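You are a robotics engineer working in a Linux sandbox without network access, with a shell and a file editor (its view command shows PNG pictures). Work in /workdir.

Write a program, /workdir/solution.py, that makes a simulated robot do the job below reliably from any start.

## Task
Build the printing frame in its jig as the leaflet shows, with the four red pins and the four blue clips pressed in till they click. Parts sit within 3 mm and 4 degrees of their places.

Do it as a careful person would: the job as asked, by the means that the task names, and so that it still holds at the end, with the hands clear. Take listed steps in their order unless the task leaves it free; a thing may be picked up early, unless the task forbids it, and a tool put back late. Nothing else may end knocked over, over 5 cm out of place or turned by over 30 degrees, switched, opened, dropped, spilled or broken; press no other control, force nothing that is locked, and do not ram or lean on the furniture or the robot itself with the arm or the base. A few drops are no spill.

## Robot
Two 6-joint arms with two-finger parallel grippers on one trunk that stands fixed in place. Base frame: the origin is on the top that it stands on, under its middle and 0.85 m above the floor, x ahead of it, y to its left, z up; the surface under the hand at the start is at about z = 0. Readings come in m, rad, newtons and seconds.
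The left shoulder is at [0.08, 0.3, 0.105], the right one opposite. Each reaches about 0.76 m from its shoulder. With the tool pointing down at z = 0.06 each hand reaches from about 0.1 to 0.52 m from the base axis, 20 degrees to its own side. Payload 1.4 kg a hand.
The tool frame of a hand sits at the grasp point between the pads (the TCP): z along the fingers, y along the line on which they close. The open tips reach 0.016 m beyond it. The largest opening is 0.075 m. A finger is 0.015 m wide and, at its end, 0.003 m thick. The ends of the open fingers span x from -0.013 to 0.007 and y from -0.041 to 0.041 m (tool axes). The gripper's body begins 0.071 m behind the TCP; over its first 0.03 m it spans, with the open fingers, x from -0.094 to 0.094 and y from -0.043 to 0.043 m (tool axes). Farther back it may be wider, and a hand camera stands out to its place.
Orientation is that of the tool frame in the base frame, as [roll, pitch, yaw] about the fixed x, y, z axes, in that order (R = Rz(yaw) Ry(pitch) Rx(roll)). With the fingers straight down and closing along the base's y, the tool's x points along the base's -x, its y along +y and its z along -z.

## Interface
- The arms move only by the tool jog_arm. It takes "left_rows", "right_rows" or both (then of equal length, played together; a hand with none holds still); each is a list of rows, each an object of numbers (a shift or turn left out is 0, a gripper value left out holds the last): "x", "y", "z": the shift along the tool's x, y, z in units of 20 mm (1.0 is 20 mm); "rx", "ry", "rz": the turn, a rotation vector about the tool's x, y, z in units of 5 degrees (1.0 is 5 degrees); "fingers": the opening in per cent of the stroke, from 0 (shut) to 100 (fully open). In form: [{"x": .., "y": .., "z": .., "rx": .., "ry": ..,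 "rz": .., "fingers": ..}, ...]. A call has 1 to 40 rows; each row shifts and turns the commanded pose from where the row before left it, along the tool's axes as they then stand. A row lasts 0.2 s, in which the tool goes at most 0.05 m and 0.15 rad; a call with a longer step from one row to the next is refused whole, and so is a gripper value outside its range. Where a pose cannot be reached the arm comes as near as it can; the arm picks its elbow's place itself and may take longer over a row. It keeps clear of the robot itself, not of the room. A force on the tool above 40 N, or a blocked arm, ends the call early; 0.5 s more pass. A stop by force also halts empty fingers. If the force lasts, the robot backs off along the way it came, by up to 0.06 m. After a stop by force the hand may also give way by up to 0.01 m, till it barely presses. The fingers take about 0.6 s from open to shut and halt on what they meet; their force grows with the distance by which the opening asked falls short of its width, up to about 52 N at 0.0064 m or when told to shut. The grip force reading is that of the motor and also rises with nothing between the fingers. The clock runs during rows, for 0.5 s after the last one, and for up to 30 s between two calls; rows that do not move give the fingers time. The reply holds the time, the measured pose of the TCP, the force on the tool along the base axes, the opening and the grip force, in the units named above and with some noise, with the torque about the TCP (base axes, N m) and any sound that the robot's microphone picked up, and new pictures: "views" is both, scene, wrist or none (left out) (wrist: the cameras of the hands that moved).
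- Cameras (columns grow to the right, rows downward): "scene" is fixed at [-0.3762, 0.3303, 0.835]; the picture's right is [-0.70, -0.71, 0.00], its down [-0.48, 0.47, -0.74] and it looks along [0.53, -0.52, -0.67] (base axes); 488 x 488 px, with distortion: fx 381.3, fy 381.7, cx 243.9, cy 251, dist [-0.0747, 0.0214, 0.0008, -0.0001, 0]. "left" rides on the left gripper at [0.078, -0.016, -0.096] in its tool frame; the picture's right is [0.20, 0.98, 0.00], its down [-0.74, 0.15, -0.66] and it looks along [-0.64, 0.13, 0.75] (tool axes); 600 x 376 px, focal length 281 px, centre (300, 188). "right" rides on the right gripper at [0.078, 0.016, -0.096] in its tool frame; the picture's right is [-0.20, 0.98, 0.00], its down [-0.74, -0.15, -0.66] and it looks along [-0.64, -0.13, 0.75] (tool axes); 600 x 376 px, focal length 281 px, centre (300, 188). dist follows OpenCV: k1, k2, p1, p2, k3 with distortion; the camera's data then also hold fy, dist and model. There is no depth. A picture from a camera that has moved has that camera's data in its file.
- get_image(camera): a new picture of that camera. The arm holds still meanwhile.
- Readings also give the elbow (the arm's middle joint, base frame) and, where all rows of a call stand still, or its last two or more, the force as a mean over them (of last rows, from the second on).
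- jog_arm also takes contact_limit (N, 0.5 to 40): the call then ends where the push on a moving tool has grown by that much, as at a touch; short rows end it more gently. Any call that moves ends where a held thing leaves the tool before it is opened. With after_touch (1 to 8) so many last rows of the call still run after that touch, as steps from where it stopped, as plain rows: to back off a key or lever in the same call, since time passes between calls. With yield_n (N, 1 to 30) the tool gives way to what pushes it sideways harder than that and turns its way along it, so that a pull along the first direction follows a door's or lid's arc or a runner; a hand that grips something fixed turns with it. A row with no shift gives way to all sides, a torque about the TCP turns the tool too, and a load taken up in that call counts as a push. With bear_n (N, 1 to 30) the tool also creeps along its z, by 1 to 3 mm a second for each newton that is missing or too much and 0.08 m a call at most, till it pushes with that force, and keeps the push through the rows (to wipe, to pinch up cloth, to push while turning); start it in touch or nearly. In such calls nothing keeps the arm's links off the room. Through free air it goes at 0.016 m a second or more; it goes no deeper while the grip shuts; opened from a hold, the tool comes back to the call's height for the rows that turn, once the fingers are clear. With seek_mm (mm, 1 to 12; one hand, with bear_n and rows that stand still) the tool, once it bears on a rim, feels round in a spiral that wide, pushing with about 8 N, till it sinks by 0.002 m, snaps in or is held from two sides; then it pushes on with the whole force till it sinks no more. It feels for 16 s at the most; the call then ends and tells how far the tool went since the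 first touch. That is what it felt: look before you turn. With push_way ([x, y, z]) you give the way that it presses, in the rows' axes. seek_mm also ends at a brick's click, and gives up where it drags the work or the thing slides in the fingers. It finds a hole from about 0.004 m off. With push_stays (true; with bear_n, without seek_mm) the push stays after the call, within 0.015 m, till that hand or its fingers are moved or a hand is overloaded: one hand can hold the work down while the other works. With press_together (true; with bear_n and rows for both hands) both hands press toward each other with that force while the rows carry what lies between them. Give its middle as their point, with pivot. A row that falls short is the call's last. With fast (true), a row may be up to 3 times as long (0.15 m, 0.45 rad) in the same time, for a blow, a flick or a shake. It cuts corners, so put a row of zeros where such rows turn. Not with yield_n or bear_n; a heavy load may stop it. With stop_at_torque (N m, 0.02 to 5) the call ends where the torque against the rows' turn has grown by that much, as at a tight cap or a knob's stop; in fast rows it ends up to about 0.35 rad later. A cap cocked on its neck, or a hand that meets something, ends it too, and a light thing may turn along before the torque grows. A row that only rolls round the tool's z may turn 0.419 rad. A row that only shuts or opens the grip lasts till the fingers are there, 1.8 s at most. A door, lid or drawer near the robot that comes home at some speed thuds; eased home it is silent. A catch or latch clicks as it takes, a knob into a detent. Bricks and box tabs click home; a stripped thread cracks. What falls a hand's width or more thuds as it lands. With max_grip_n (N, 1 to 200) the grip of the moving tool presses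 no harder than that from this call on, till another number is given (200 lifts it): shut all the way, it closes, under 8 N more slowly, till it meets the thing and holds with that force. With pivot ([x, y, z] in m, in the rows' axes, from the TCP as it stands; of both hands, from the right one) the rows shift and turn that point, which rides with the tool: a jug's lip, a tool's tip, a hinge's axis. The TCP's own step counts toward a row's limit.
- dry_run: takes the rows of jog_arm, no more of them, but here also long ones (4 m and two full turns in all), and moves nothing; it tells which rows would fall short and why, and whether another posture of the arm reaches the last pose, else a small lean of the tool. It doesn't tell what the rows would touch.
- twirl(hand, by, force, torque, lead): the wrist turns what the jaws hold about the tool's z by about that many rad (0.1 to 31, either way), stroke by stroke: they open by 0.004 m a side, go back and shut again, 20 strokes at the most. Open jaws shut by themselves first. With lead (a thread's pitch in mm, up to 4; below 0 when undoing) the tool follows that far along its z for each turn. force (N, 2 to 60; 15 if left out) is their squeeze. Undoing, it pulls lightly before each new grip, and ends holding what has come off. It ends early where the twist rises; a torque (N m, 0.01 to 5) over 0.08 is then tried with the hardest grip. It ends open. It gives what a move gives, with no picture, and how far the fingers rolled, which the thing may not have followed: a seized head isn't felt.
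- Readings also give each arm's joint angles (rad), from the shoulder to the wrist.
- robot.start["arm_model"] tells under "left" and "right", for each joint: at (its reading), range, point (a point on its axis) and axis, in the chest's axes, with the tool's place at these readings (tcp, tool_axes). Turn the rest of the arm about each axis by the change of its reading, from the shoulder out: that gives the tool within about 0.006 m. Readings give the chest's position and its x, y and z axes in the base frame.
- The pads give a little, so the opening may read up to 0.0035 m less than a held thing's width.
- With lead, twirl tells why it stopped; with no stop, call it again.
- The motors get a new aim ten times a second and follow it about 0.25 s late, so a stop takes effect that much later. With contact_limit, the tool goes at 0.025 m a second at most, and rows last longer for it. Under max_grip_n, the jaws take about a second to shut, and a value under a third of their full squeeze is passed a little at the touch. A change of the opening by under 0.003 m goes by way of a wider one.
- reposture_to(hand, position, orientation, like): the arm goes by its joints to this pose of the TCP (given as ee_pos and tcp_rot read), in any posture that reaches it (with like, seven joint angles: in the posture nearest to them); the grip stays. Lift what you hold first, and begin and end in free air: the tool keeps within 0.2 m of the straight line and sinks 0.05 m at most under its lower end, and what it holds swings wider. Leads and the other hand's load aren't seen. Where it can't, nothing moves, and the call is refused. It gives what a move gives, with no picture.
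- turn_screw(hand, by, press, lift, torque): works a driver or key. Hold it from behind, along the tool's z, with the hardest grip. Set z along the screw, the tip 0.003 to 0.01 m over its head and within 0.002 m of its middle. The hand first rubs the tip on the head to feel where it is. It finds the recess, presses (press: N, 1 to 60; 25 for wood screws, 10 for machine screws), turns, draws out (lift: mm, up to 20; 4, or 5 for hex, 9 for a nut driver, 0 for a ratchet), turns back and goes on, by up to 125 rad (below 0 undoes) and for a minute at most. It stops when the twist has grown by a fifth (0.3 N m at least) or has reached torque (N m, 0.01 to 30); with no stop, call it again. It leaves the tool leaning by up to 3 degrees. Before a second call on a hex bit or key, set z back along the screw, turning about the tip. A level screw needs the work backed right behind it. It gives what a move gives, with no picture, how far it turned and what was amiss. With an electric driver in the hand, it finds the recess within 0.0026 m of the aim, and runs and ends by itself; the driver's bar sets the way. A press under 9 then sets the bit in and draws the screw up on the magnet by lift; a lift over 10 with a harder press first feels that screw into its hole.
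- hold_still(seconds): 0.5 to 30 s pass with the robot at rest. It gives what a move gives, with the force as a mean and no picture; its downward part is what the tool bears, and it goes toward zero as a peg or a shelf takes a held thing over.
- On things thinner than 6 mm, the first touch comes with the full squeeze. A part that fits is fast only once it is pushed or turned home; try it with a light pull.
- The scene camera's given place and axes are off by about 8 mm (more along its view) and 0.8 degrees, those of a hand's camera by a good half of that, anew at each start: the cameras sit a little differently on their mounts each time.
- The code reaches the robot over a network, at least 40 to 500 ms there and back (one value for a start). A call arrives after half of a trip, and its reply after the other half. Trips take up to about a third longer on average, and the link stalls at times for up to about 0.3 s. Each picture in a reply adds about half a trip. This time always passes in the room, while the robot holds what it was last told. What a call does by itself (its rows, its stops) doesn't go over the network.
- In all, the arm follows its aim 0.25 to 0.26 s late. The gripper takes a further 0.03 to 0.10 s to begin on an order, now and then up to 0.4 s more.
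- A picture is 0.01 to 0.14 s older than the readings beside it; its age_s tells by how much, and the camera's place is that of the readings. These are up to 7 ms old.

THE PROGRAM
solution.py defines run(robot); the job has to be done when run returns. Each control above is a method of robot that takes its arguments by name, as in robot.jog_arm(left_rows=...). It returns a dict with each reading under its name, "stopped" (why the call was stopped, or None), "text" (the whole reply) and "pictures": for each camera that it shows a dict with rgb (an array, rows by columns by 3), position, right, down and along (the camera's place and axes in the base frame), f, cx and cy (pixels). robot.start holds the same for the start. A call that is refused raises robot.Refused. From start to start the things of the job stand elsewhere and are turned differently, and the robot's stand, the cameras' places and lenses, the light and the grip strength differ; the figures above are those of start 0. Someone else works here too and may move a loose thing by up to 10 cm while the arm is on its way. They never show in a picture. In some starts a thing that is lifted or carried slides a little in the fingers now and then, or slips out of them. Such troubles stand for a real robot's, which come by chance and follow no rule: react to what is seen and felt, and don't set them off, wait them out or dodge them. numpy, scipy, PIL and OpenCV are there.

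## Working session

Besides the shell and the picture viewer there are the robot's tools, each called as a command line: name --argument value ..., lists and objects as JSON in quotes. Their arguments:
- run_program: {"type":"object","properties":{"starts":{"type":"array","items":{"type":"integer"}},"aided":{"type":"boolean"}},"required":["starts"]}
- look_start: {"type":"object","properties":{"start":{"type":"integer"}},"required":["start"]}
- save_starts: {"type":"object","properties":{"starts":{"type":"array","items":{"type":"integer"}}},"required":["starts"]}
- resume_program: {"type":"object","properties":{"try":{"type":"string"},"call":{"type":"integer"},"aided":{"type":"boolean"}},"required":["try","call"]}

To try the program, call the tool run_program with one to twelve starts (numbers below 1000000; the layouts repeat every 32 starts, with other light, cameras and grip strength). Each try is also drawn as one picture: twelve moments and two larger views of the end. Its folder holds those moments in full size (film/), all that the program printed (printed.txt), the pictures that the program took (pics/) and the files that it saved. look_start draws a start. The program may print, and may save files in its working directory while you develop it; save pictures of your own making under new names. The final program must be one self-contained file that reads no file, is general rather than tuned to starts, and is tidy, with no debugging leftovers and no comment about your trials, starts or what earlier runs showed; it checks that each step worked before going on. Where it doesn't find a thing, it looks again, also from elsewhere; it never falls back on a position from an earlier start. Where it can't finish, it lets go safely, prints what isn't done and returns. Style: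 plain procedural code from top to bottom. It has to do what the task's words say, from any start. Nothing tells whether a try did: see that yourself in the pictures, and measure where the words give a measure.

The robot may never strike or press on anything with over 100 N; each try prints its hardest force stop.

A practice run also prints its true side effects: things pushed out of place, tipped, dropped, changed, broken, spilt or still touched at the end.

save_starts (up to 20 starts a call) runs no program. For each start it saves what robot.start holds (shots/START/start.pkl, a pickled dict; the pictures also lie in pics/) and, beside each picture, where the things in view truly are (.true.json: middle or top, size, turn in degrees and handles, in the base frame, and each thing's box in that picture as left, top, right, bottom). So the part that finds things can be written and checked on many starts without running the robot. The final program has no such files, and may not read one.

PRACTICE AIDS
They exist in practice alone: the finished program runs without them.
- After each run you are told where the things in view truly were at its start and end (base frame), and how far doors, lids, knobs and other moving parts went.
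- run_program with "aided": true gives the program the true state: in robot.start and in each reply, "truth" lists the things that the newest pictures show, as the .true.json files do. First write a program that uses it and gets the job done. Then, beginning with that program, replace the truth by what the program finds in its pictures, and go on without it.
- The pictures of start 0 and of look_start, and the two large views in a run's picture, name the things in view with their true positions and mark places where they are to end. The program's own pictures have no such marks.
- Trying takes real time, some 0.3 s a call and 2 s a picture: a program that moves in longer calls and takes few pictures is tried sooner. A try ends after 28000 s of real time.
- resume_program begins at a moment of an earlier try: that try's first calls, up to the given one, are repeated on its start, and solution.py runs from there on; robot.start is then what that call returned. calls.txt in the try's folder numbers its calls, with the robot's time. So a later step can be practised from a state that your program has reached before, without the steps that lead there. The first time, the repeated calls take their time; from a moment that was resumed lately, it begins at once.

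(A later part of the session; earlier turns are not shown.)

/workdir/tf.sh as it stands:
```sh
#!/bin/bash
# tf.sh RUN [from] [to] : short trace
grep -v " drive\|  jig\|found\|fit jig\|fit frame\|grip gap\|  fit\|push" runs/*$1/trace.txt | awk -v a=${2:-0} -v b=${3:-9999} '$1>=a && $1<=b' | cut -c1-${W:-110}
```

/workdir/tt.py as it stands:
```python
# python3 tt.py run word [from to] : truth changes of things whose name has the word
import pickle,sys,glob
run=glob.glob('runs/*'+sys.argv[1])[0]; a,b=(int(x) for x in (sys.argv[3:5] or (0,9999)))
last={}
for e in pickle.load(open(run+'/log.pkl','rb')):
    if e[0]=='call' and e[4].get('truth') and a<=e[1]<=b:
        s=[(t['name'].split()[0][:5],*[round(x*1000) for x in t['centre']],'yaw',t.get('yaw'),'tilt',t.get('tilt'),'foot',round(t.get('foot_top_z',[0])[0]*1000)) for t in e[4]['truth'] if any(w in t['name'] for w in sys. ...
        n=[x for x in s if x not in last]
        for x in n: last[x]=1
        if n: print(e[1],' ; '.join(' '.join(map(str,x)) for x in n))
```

```bash
cd /workdir && awk '$1>=176 && $1<=224' runs/029_start148/trace.txt | grep -v "fit\|grip" | cut -c1-125 | head -64; python3 tt.py 029_start148 pin,bar 176 224 | cut -c1-150 | head -50
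```

```text
176 733s   drive r 7 err 0.2 -0.3 0.5 | -0.1 0.1 -0.1 dq 1 3 -2 1 -1 -2 bias 2 -1 -1 -2 -1 -0 way ---+++
176 733s goal 355 -182 26 seat
178 749s   drive r 69 err 0.3 -0.9 -1.8 | 0.2 -0.1 0.1 dq 3 -1 -6 5 2 2 bias 1 -1 0 -3 -1 -1 way +++--+
178 749s   at 1.0 0.9 32.5 | 2.5 -0.1 -0.6
179 751s   drive r 4 err -0.2 -0.3 -1.3 | 0.3 -0.3 0.1 dq 3 -6 1 -2 4 -2 bias 0 1 0 -3 -2 -0 way +++--+
179 751s   at 0.6 1.3 18.1 | 0.6 -0.2 0.1
180 752s   drive r 2 err 0.3 -0.0 -0.6 | 0.2 -0.3 0.5 dq 0 -5 1 -3 3 3 bias 0 2 0 -2 -3 -1 way -+++-+
181 755s   drive r 10 err 6.7 -0.2 -5.3 | 0.1 0.3 0.3 dq 2 -17 -13 32 -4 9 bias 0 2 0 -2 -3 -1 way -++---
182 757s   push 347.8 -174.2 62.6 [-1.6, 1.7, 17.9]
184 759s   at 0.1 0.9 5.0 | 0.3 -0.3 0.3
184 759s sits pin False 0.1 0.9 5.0 | 0.3 -0.3 0.3
185 762s   drive r 6 err -1.5 -0.5 1.4 | -0.7 -1.0 -0.4 dq -6 5 -11 8 20 -10 bias 0 1 3 -4 -3 -1 way ---+--
185 762s   at 0.3 1.5 21.0 | 1.0 0.5 -0.2
186 763s   drive r 2 err 0.9 0.3 -0.6 | 0.0 -0.1 -0.2 dq -0 -6 1 2 2 -5 bias 0 2 3 -4 -3 0 way +++--+
187 766s   drive r 10 err 6.5 -0.6 -6.5 | 0.6 0.5 -0.1 dq 7 -21 -6 26 -10 2 bias 0 2 3 -4 -3 0 way +++--+
188 768s   push 347.6 -174.4 63.6 [0.2, 1.3, 17.4]
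190 770s   at 0.1 1.2 5.7 | 0.0 -0.3 0.6
190 770s sits pin False 0.1 1.2 5.7 | 0.0 -0.3 0.6
191 772s   drive r 6 err -3.9 0.4 1.5 | -0.4 -1.1 -0.0 dq -1 4 -1 -5 19 -3 bias 0 1 3 -3 -3 0 way +--+-+
191 772s   at -0.3 1.9 19.2 | 0.3 0.0 -0.2
192 774s   drive r 2 err -0.9 0.5 0.1 | -0.0 -0.3 0.2 dq 0 -1 1 -1 5 2 bias 0 1 3 -3 -5 -0 way --+---
192 774s   at -0.7 0.3 17.1 | 1.9 -0.2 -0.2
193 776s   drive r 3 err 0.2 -0.6 -0.8 | 0.0 -0.3 0.2 dq 0 -2 -4 2 5 -1 bias 0 2 4 -3 -6 -0 way ++-+-+
194 777s   drive r 2 err 0.3 0.5 -0.6 | 0.0 0.1 -0.0 dq 2 -1 1 3 -1 2 bias 0 2 4 -4 -6 -0 way +++--+
195 780s   drive r 10 err 13.5 -0.6 -7.7 | 0.6 2.9 -0.9 dq 6 -15 -9 48 -49 6 bias 0 2 4 -4 -6 -0 way -++--+
196 782s   push 350.6 -177.0 68.7 [-2.1, 2.7, 15.0]
198 784s   at 0.2 -6.0 11.4 | -4.5 0.1 1.7
198 784s sits pin False 0.2 -6.0 11.4 | -4.5 0.1 1.7
199 786s   drive r 5 err -9.0 3.5 4.2 | -1.6 -3.3 0.4 dq -8 3 -3 -4 61 1 bias 0 1 4 -3 -6 -0 way ---+-+
199 786s   at -3.9 -2.2 13.2 | -1.6 0.7 0.0
200 788s   drive r 3 err 0.2 -0.5 -0.4 | 0.2 0.4 -0.1 dq 2 1 1 -2 -7 0 bias -0 1 4 -3 -4 0 way +--++-
200 788s   at 0.7 2.0 17.5 | -0.8 -0.1 0.2
201 790s   drive r 2 err 0.9 -0.5 0.6 | 0.1 0.5 -0.3 dq -2 3 1 -2 -10 -5 bias -0 0 4 -3 -1 1 way ---++-
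202 791s   drive r 2 err -0.1 0.2 -0.2 | -0.1 0.2 0.1 dq 1 4 -3 6 -1 7 bias -0 -1 4 -4 -1 -0 way +--+++
203 794s   drive r 10 err 5.9 -0.3 -5.4 | 0.1 0.8 -0.4 dq 5 -11 -11 33 -12 5 bias -0 -1 4 -4 -1 -0 way +++-+-
204 795s   push 347.7 -173.5 62.4 [0.7, 1.4, 16.8]
206 798s   at 0.2 1.5 4.1 | 0.6 0.6 0.3
206 798s sits pin False 0.2 1.5 4.1 | 0.6 0.6 0.3
207 800s   drive r 6 err -7.0 2.9 3.0 | -1.1 -2.8 0.2 dq -5 -2 0 -4 51 -4 bias -0 -0 4 -3 -1 -0 way +--++-
207 800s   at -4.9 4.8 15.8 | 3.1 1.0 -1.5
208 802s   drive r 4 err 0.3 0.8 -0.3 | -0.2 -0.2 -0.0 dq -1 -3 -1 6 5 1 bias -0 0 5 -5 -2 -0 way +++---
208 802s   at -0.8 0.1 18.0 | 1.0 -0.2 -0.1
209 804s   drive r 2 err 0.7 -0.9 -0.8 | 0.5 -0.3 0.1 dq 0 -9 4 -10 1 -10 bias -0 3 4 -2 -3 2 way ++-+-+
210 805s   drive r 2 err 0.8 -1.1 -0.9 | 0.5 -0.3 0.1 dq 0 -9 3 -9 1 -10 bias -0 5 3 0 -3 5 way ++-+-+
211 806s   drive r 2 err -0.3 -0.0 0.1 | -0.1 0.1 0.0 dq 0 4 -3 4 -0 4 bias -0 4 4 -1 -3 3 way ++-+-+
212 809s   drive r 10 err 9.1 -1.6 -6.7 | 0.6 0.7 -0.3 dq 3 -24 -10 29 -14 -7 bias -0 4 4 -1 -3 3 way +++---
213 811s   push 347.7 -171.3 64.9 [1.4, 0.8, 19.6]
215 813s   at 0.6 1.4 7.8 | -0.6 0.6 1.2
215 813s sits pin False 0.6 1.4 7.8 | -0.6 0.6 1.2
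216 815s   drive r 5 err -4.3 2.3 1.8 | -0.5 -1.0 -0.2 dq 0 1 7 -5 20 -1 bias -0 4 2 0 -3 3 way +--+--
216 815s   at -1.3 1.7 18.2 | -0.6 0.7 0.7
217 817s   drive r 2 err 0.8 0.4 0.4 | -0.2 0.3 -0.0 dq -2 3 -2 5 -4 3 bias -0 3 2 -1 -2 3 way ----+-
218 818s   drive r 2 err 0.1 0.5 0.7 | -0.1 0.3 -0.1 dq -1 2 3 -1 -4 1 bias 0 3 2 -0 -1 3 way +-+-+-
219 820s   drive r 2 err -0.4 0.2 0.5 | -0.0 0.0 0.1 dq -0 1 2 -2 -0 1 bias 0 2 1 -0 -0 3 way +---+-
220 822s   drive r 9 err 6.6 -0.0 -4.7 | 0.2 0.5 -0.1 dq 2 -17 -7 26 -9 0 bias 0 2 1 -0 -0 3 way +++-+-
221 824s   push 347.6 -172.8 62.6 [2.0, 0.2, 17.1]
223 826s   at -0.4 1.3 4.9 | 0.5 0.3 0.4
223 826s sits pin False -0.4 1.3 4.9 | 0.5 0.3 0.4
224 829s   drive r 6 err -7.5 1.7 1.8 | -0.7 -2.7 0.1 dq -1 -1 -0 -7 48 -4 bias 0 3 1 1 -0 3 way +--++-
224 829s   at -3.6 5.1 15.3 | 2.8 0.5 -1.1
176 long 347 -301 32 yaw 90.0 tilt 0 foot 16 ; short 262 -185 28 yaw 180.0 tilt 0 foot 16 ; long 176 -299 32 yaw -90.0 tilt 0 foot 16 ; short 262 -415
177 red 352 -350 81 yaw 70.0 tilt 33 foot 61
178 red 348 -185 75 yaw 120.0 tilt 1 foot 59
179 red 347 -184 61 yaw 121.0 tilt 3 foot 44
180 red 347 -185 61 yaw 120.0 tilt 4 foot 44
181 red 347 -185 49 yaw 120.0 tilt 4 foot 32 ; red 346 -416 36 yaw 177.0 tilt 0 foot 19
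183 red 347 -185 49 yaw 121.0 tilt 4 foot 32
185 long 347 -300 32 yaw 90.0 tilt 0 foot 16 ; red 347 -184 64 yaw 120.0 tilt 3 foot 48 ; red 346 -415 36 yaw 177.0 tilt 0 foot 19 ; red 176 -414 35 y
186 red 348 -186 61 yaw 120.0 tilt 4 foot 44
187 red 347 -185 50 yaw 121.0 tilt 4 foot 32 ; red 347 -416 36 yaw 177.0 tilt 0 foot 19
191 long 347 -299 32 yaw 90.0 tilt 0 foot 16 ; short 262 -184 28 yaw -180.0 tilt 0 foot 16 ; red 346 -183 63 yaw 120.0 tilt 3 foot 46 ; red 346 -414 3
192 red 348 -186 60 yaw 120.0 tilt 3 foot 43
193 red 348 -185 61 yaw 120.0 tilt 5 foot 43
194 red 348 -186 61 yaw 121.0 tilt 5 foot 43
195 short 263 -185 28 yaw 180.0 tilt 0 foot 16 ; red 350 -188 56 yaw 122.0 tilt 8 foot 39 ; red 347 -415 36 yaw 177.0 tilt 0 foot 19
196 red 351 -188 56 yaw 122.0 tilt 9 foot 38
197 red 351 -188 56 yaw 122.0 tilt 9 foot 39
198 red 352 -188 56 yaw 122.0 tilt 9 foot 39
199 red 347 -189 57 yaw 120.0 tilt 5 foot 39
200 red 347 -183 60 yaw 120.0 tilt 4 foot 43
201 red 348 -184 61 yaw 120.0 tilt 3 foot 44
202 red 347 -184 61 yaw 120.0 tilt 3 foot 44
203 red 346 -184 48 yaw 121.0 tilt 4 foot 31
205 red 347 -184 48 yaw 121.0 tilt 4 foot 31
207 long 346 -299 32 yaw 90.0 tilt 0 foot 16 ; short 261 -184 28 yaw -180.0 tilt 0 foot 16 ; red 342 -184 58 yaw 120.0 tilt 1 foot 41
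208 red 347 -184 61 yaw 121.0 tilt 4 foot 43
209 red 346 -183 61 yaw 121.0 tilt 4 foot 44
211 red 346 -184 60 yaw 121.0 tilt 5 foot 43
212 red 347 -182 52 yaw 122.0 tilt 5 foot 34
213 red 347 -182 51 yaw 122.0 tilt 5 foot 34
216 short 262 -184 28 yaw -179.0 tilt 0 foot 16 ; red 345 -182 62 yaw 122.0 tilt 4 foot 45
217 red 347 -184 61 yaw 121.0 tilt 4 foot 44
218 red 347 -184 60 yaw 121.0 tilt 4 foot 43
219 red 347 -183 60 yaw 121.0 tilt 3 foot 43
220 short 262 -414 28 yaw 0.0 tilt 0 foot 16 ; red 347 -183 48 yaw 121.0 tilt 4 foot 31 ; red 347 -414 36 yaw 177.0 tilt 0 foot 19
224 short 261 -183 28 yaw -179.0 tilt 0 foot 16 ; red 343 -181 58 yaw 120.0 tilt 1 foot 42
```

```bash
cd /workdir && export OMP_NUM_THREADS=1 && python3 sv.py -1.5 029_start148 177,184,190,206
```

```text
Traceback (most recent call last):
  File "/workdir/sv.py", line 30, in <module>
    run=glob.glob('runs/*'+run)[0]; L=load(run); ims+=[overlay(run,L,int(n),s,which) for n in ns.split(',')]
                                                       ~~~~~~~^^^^^^^^^^^^^^^^^^^^^^
  File "/workdir/sv.py", line 15, in overlay
    v=view_of(run,L,n); im=cv2.resize(u8(v),None,fx=s,fy=s,interpolation=cv2.INTER_CUBIC)
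  File "/workdir/sv.py", line 5, in view_of
    e=[e for e in L if e[0]=='view' and e[1]==n][0]; d=e[3]
      ~~~~~~~~~~~~~~~~~~~~~~~~~~~~~~~~~~~~~~~~~~^^^
IndexError: list index out of range
```

View /workdir/v/a.png

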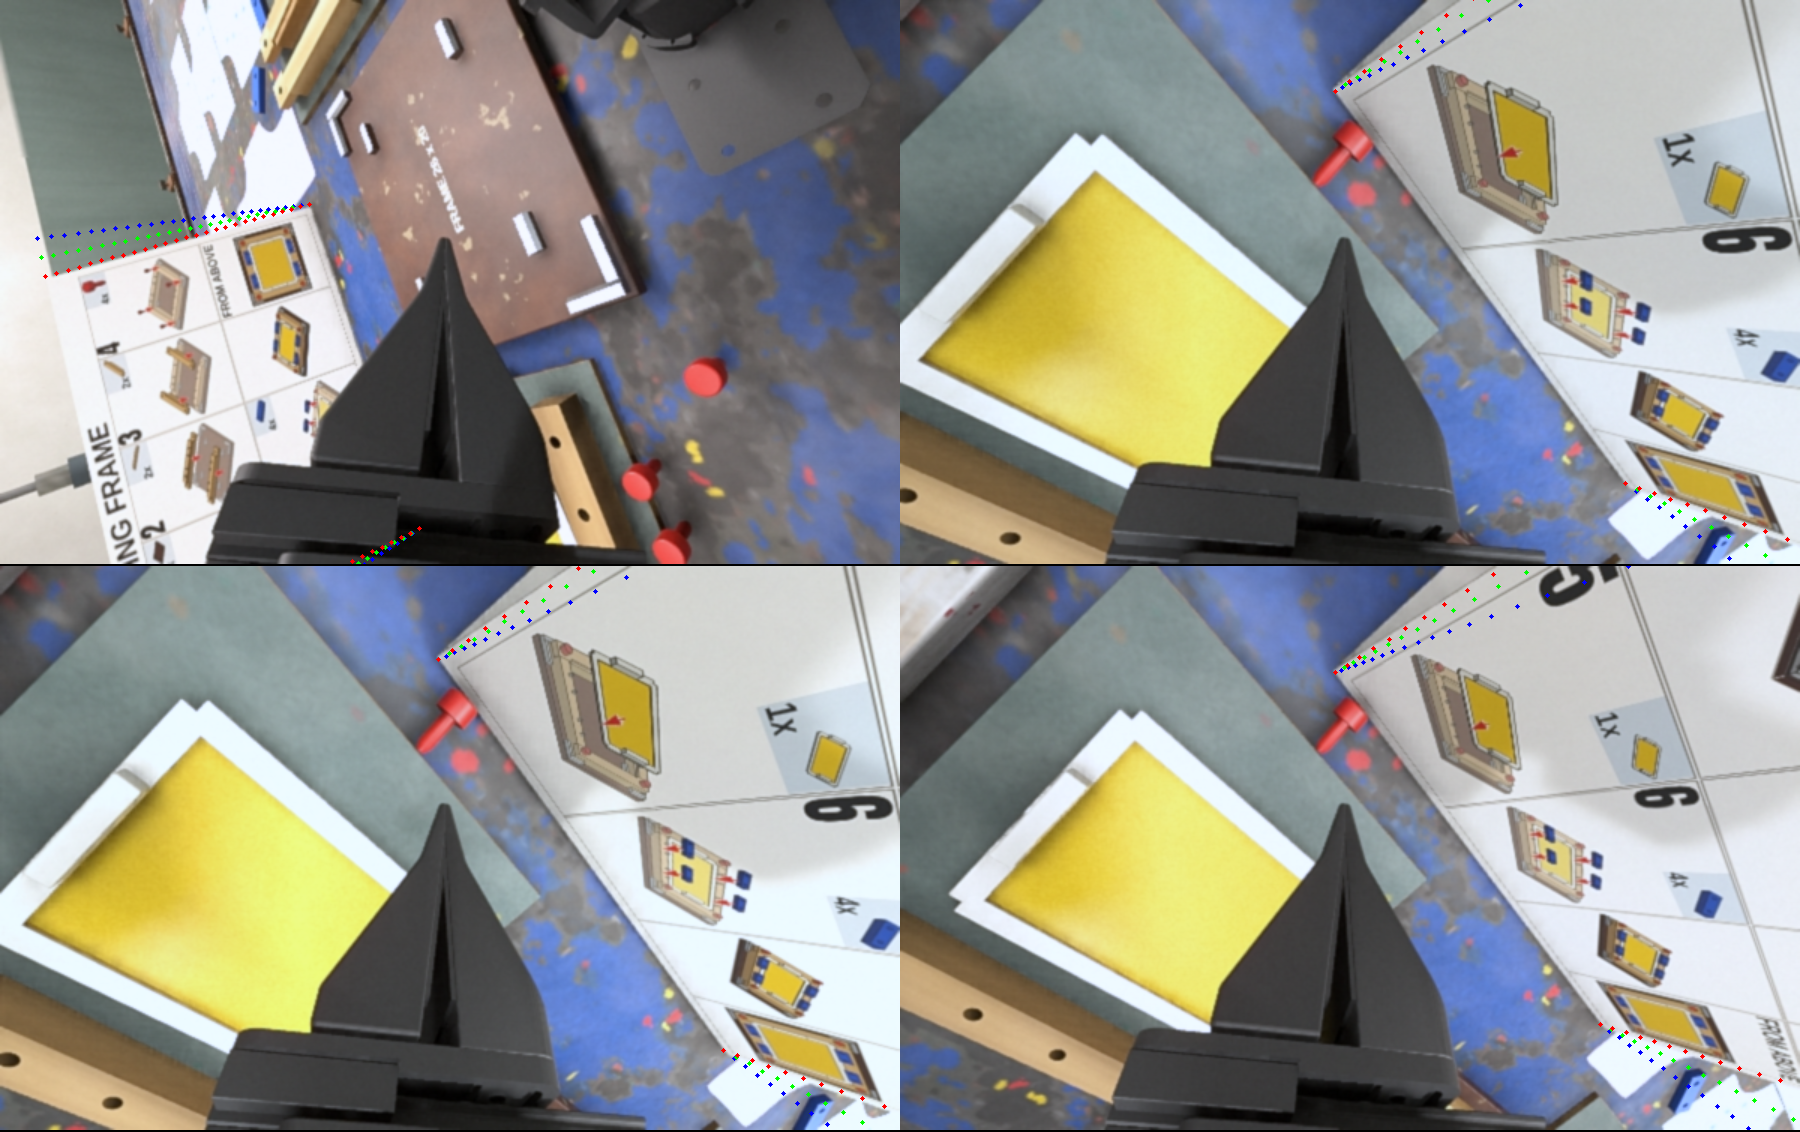

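```bash
cd /workdir && export OMP_NUM_THREADS=1 && awk '$1>=170 && $1<=192' runs/029_start148/trace.txt | grep "fit pin\|grip\|plan" | cut -c1-125; python3 tt.py 029_start148 pin 170 179 | cut -c1-150; rm v/a.png; python3 sv.py -3 029_start148 176,179; python3 - <<'EOF'
import cv2
a=cv2.imread('v/a.png'); h=a.shape[0]//2
cv2.imwrite('v/a.png',cv2.hconcat([a[250:800,500:1300],a[h+250:h+800,500:1300]]))
EOF
```

```text
171 724s   fit pin pic 171 q0.91/64 0.3 0.6 0.9 | 1.3 -0.1 -0.0
171 724s plan pin 259 -605 18 tilt 91 right cost 8.4 skew 0 tooltilt 41 open 34 18
176 733s   fit pin pic 176 q0.92/32 -0.6 2.3 -0.7 | 1.6 0.2 -0.2
176 733s   grip gap 16.3 mid -7.8 0.6 16.2
178 749s   fit pin pic 178 q0.82/34 -0.7 0.9 -0.4 | 2.4 0.2 -0.2
178 749s   grip gap 16.3 mid -8.3 0.6 16.3
179 751s   fit pin pic 179 q0.86/34 -0.7 0.1 0.1 | 0.3 0.2 -0.3
179 751s   grip gap 16.3 mid -8.2 0.7 16.2
184 759s   fit pin pic 184 q0.91/36 -0.9 0.3 0.3 | 0.4 0.1 -0.3
184 759s   grip gap 16.3 mid -8.1 0.8 15.9
185 762s   fit pin pic 185 q0.90/35 -0.7 -0.3 -0.3 | -0.3 0.2 -0.2
185 762s   grip gap 16.3 mid -8.2 0.7 16.2
190 770s   fit pin pic 190 q0.96/36 -0.8 0.3 0.1 | 0.5 0.1 -0.3
190 770s   grip gap 16.3 mid -8.3 0.8 16.0
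191 772s   fit pin pic 191 q0.89/35 -0.7 -0.5 -0.2 | -0.8 0.2 -0.2
191 772s   grip gap 16.3 mid -8.2 0.7 16.3
192 774s   fit pin pic 192 q0.89/34 -0.7 1.0 0.4 | 1.6 0.1 -0.2
192 774s   grip gap 16.3 mid -8.3 0.6 15.6
170 red 128 -105 17 yaw 66.0 tilt 0 foot 0 ; red 248 -609 17 yaw -99.0 tilt 91 foot 7 ; red 347 -416 35 yaw 178.0 tilt 0 foot 19 ; red 176 -414 35 yaw
175 red 249 -608 19 yaw -84.0 tilt 92 foot 8
176 red 248 -609 52 yaw -84.0 tilt 92 foot 42
177 red 352 -350 81 yaw 70.0 tilt 33 foot 61
178 red 348 -185 75 yaw 120.0 tilt 1 foot 59
179 red 347 -184 61 yaw 121.0 tilt 3 foot 44
```

View /workdir/v/a.png

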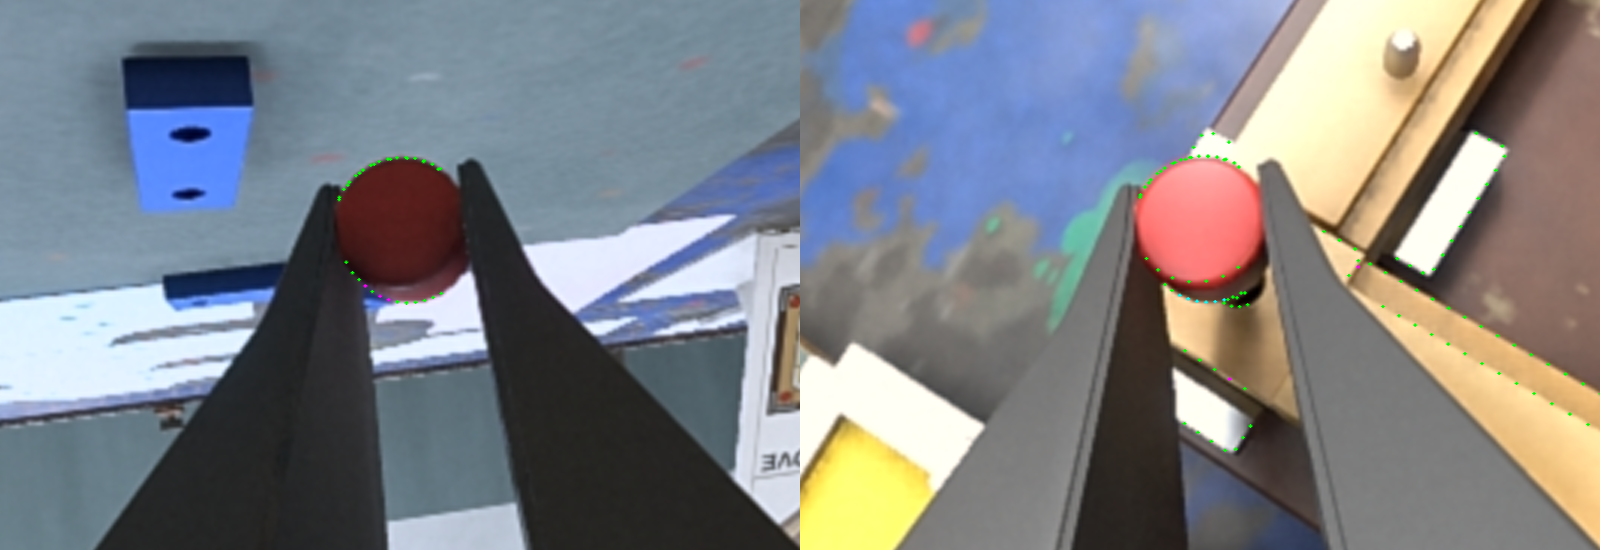

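```bash
cd /workdir && ./tf.sh 029_start148 259 660 | grep -v "  at" | cut -c1-90 | head -80; python3 tt.py 029_start148 bar 259 660 | awk 'NR%3==0' | cut -c1-200 | head -30
```

```text
259 913s goal 355 -182 26 seat
271 945s sits pin False -1.5 -4.1 11.3 | -1.4 0.3 1.7
282 965s sits pin False 0.0 0.8 11.0 | -1.3 0.1 1.4
291 982s sits pin False -1.4 -1.4 11.1 | -1.3 1.3 1.5
298 996s sits pin False 1.0 -1.2 10.3 | -2.3 0.1 1.6
305 1010s sits pin True -0.8 1.4 -1.9 | 0.1 -0.0 0.3
307 1014s sits pin True 0.5 -0.7 -1.9 | 0.2 -0.3 -159.7
307 1014s press right tilt 12
314 1029s SOUND snap
316 1034s CHECKPOINT pin
316 1034s plan pin 134 -102 16 tilt 0 right cost 0.8 skew 0 tooltilt 0 open 34 18
317 1039s plan pin 134 -101 16 tilt 0 right cost 0.6 skew 0 tooltilt 0 open 34 18
321 1047s goal 185 -181 26 seat
327 1062s sits pin True -1.0 -1.2 1.1 | -1.6 0.4 0.2
334 1074s sits pin False 1.5 -12.1 1.5 | -1.1 -1.5 153.9
337 1087s sits pin False 1.0 -12.7 0.9 | -0.7 0.3 153.7
337 1087s plan pin 184 -168 44 tilt 1 right cost 1.0 skew 0 tooltilt 1 open 34 18
338 1090s plan pin 183 -168 44 tilt 0 right cost 0.8 skew 0 tooltilt 0 open 34 18
342 1098s goal 185 -181 26 seat
348 1112s sits pin True -1.3 0.6 1.4 | -0.2 0.9 0.4
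355 1124s sits pin False 1.2 -13.2 1.5 | 1.0 -0.1 -146.1
358 1138s sits pin False 0.8 -13.5 0.9 | 0.6 -0.4 -146.2
358 1138s plan pin 185 -167 44 tilt 1 right cost 1.0 skew 0 tooltilt 1 open 34 18
359 1141s plan pin 184 -168 44 tilt 0 right cost 0.8 skew 0 tooltilt 0 open 34 18
364 1151s goal 185 -181 26 seat
370 1164s sits pin False -0.9 0.2 13.1 | -0.2 0.3 -0.4
377 1177s sits pin False -1.4 -0.1 12.9 | 0.2 -0.3 0.0
384 1190s sits pin False -0.0 -0.6 12.7 | -0.0 0.0 -0.6
393 1206s sits pin False 0.2 -0.3 12.9 | -0.3 0.3 -0.2
403 1224s sits pin False -0.5 0.4 12.9 | 0.1 0.1 -0.9
410 1238s sits pin False 1.6 -1.5 13.0 | -0.3 -0.0 -0.2
418 1253s sits pin False -0.8 1.2 12.9 | 0.1 -0.4 -0.8
432 1276s sits pin False -0.5 -1.6 12.8 | -0.2 0.1 -0.4
433 1279s STUCK the pin does not go into its place
441 1302s sits pin False 0.5 -14.3 1.5 | -0.8 -1.3 -179.6
441 1302s plan pin 184 -167 45 tilt 1 right cost 0.9 skew 0 tooltilt 1 open 34 18
442 1305s plan pin 183 -168 45 tilt 0 right cost 0.8 skew 0 tooltilt 0 open 34 18
447 1314s goal 185 -181 26 seat
454 1329s sits pin False -0.4 -0.8 14.4 | -0.3 -0.5 -0.1
461 1342s sits pin False -1.5 -0.8 14.3 | 0.1 0.5 0.1
469 1358s sits pin False 1.7 -1.0 14.4 | -0.2 -1.0 -0.3
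485 1386s sits pin False -0.1 -0.6 14.4 | -0.0 -0.4 -0.2
496 1406s sits pin False -1.1 -0.2 14.2 | -0.2 -0.4 0.1
506 1424s sits pin False 1.4 0.3 14.2 | -0.1 -0.6 -0.1
513 1438s sits pin False -0.3 1.6 14.2 | -0.3 -0.9 0.2
521 1454s sits pin False -0.2 -0.8 14.2 | -0.0 -0.2 0.5
522 1456s STUCK the pin does not go into its place
527 1466s plan pin 182 -170 57 tilt 2 right cost 1.2 skew 0 tooltilt 2 open 34 18
528 1469s plan pin 184 -172 46 tilt 12 right cost 1.1 skew 0 tooltilt 12 open 34 18
529 1472s plan pin 184 -171 45 tilt 12 right cost 1.0 skew 0 tooltilt 12 open 34 18
534 1481s goal 185 -181 26 seat
551 1519s sits pin False 20.4 6.9 12.6 | 1.0 -3.9 0.4
568 1548s sits pin False -1.0 -1.3 13.4 | -0.9 0.3 -0.3
578 1566s sits pin False 1.1 -2.6 14.3 | -0.7 -0.3 0.2
587 1582s sits pin False -0.5 1.0 14.4 | -0.4 -0.1 -0.6
595 1597s sits pin False -0.8 -1.3 14.3 | -1.1 -0.6 -0.2
602 1610s sits pin False 1.6 0.1 13.6 | -0.6 -0.1 -0.3
615 1630s sits pin False -0.9 -0.0 13.8 | -1.0 -0.3 -0.9
626 1648s sits pin False 0.5 -1.4 13.4 | -0.4 0.3 -0.2
627 1651s STUCK the pin does not go into its place
635 1681s plan pin 181 -173 56 tilt 12 right cost 1.6 skew 0 tooltilt 12 open 34 18
636 1686s STUCK the pin is no longer where it was
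645 1748s plan pin 486 -24 19 tilt 177 left cost 22.6 skew 0 tooltilt 33 open 34 1746
649 1782s STUCK the pin is no longer where it was
289 short 262 -181 28 yaw 178.0 tilt 0 foot 16
297 short 263 -178 28 yaw 175.0 tilt 0 foot 16
418 long 176 -300 32 yaw -90.0 tilt 0 foot 16
534 long 346 -301 41 yaw 91.0 tilt 4 foot 16 ; short 259 -182 53 yaw 177.0 tilt 6 foot 31 ; long 177 -301 33 yaw -90.0 tilt 1 foot 16 ; short 262 -416 29 yaw 0.0 tilt 1 foot 16
537 long 347 -301 39 yaw 90.0 tilt 3 foot 16 ; short 260 -180 41 yaw 176.0 tilt 1 foot 28 ; short 263 -416 29 yaw 0.0 tilt 1 foot 16
540 long 346 -300 41 yaw 90.0 tilt 4 foot 16 ; short 260 -179 43 yaw 176.0 tilt 3 foot 27
543 long 346 -299 42 yaw 91.0 tilt 5 foot 16 ; short 260 -179 43 yaw 177.0 tilt 3 foot 26
548 long 334 -295 87 yaw 94.0 tilt 20 foot 50 ; short 249 -178 68 yaw 178.0 tilt 24 foot 16 ; short 260 -413 51 yaw 2.0 tilt 13 foot 16
551 long 332 -293 90 yaw 95.0 tilt 23 foot 47 ; short 246 -178 71 yaw 179.0 tilt 28 foot 14 ; short 260 -411 50 yaw 3.0 tilt 13 foot 16
554 long 344 -293 57 yaw 92.0 tilt 13 foot 19 ; short 257 -177 56 yaw 179.0 tilt 15 foot 22 ; short 262 -411 35 yaw 3.0 tilt 5 foot 18
561 long 348 -293 39 yaw 90.0 tilt 2 foot 21
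567 long 347 -293 39 yaw 90.0 tilt 3 foot 20 ; long 177 -300 32 yaw -90.0 tilt 1 foot 16
576 long 176 -300 32 yaw -90.0 tilt 1 foot 16
584 long 347 -293 39 yaw 90.0 tilt 3 foot 21
592 long 346 -294 39 yaw 90.0 tilt 3 foot 21
600 short 261 -175 33 yaw 177.0 tilt 3 foot 16
631 long 347 -294 39 yaw 90.0 tilt 3 foot 21 ; short 262 -173 33 yaw 176.0 tilt 3 foot 16
```

```bash
cd /workdir; ls; wc -l src/*
```

```text
__pycache__
ba2.py
build.py
dbg.py
dev.py
devrun.py
e1.py
ed.py
errm.py
errm2.py
ev.py
g1.pkl
kin.py
lagm.py
lay.py
lay2.py
mem.txt
mont.py
o1.txt
o2.txt
ortho.py
pics
plot.py
pv.py
runs
sfm.py
shots
solution.py
src
src_bak1
src_bak2
src_bak3
src_bak4
start0
sv.py
t1.py
t10.py
t11.py
t12.py
t13.py
t14.py
t15.py
t16.py
t17.py
t18.py
t19.py
t2.py
t20.py
t21.py
t22.py
t23.py
t24.py
t25.py
t26.py
t27.py
t28.py
t29.py
t3.py
t30.py
t31.py
t32.py
t33.py
t34.py
t35.py
t36.py
t37.py
t38.py
t39.py
t4.py
t40.py
t41.py
t5.py
t6.py
t7.py
t8.py
t9.py
tf.sh
tt.py
v
x1.py
x2.py
x3.py
x4.py
x5.py
x6.py
x7.py
zv.py
   84 src/00_head.py
  178 src/10_shapes.py
  156 src/20_arms.py
   45 src/22_room.py
  195 src/25_motion.py
  153 src/30_edges.py
  183 src/32_search.py
  159 src/35_looking.py
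   91 src/40_survey.py
  274 src/50_plans.py
  265 src/60_handling.py
  118 src/80_run.py
 1901 total
```

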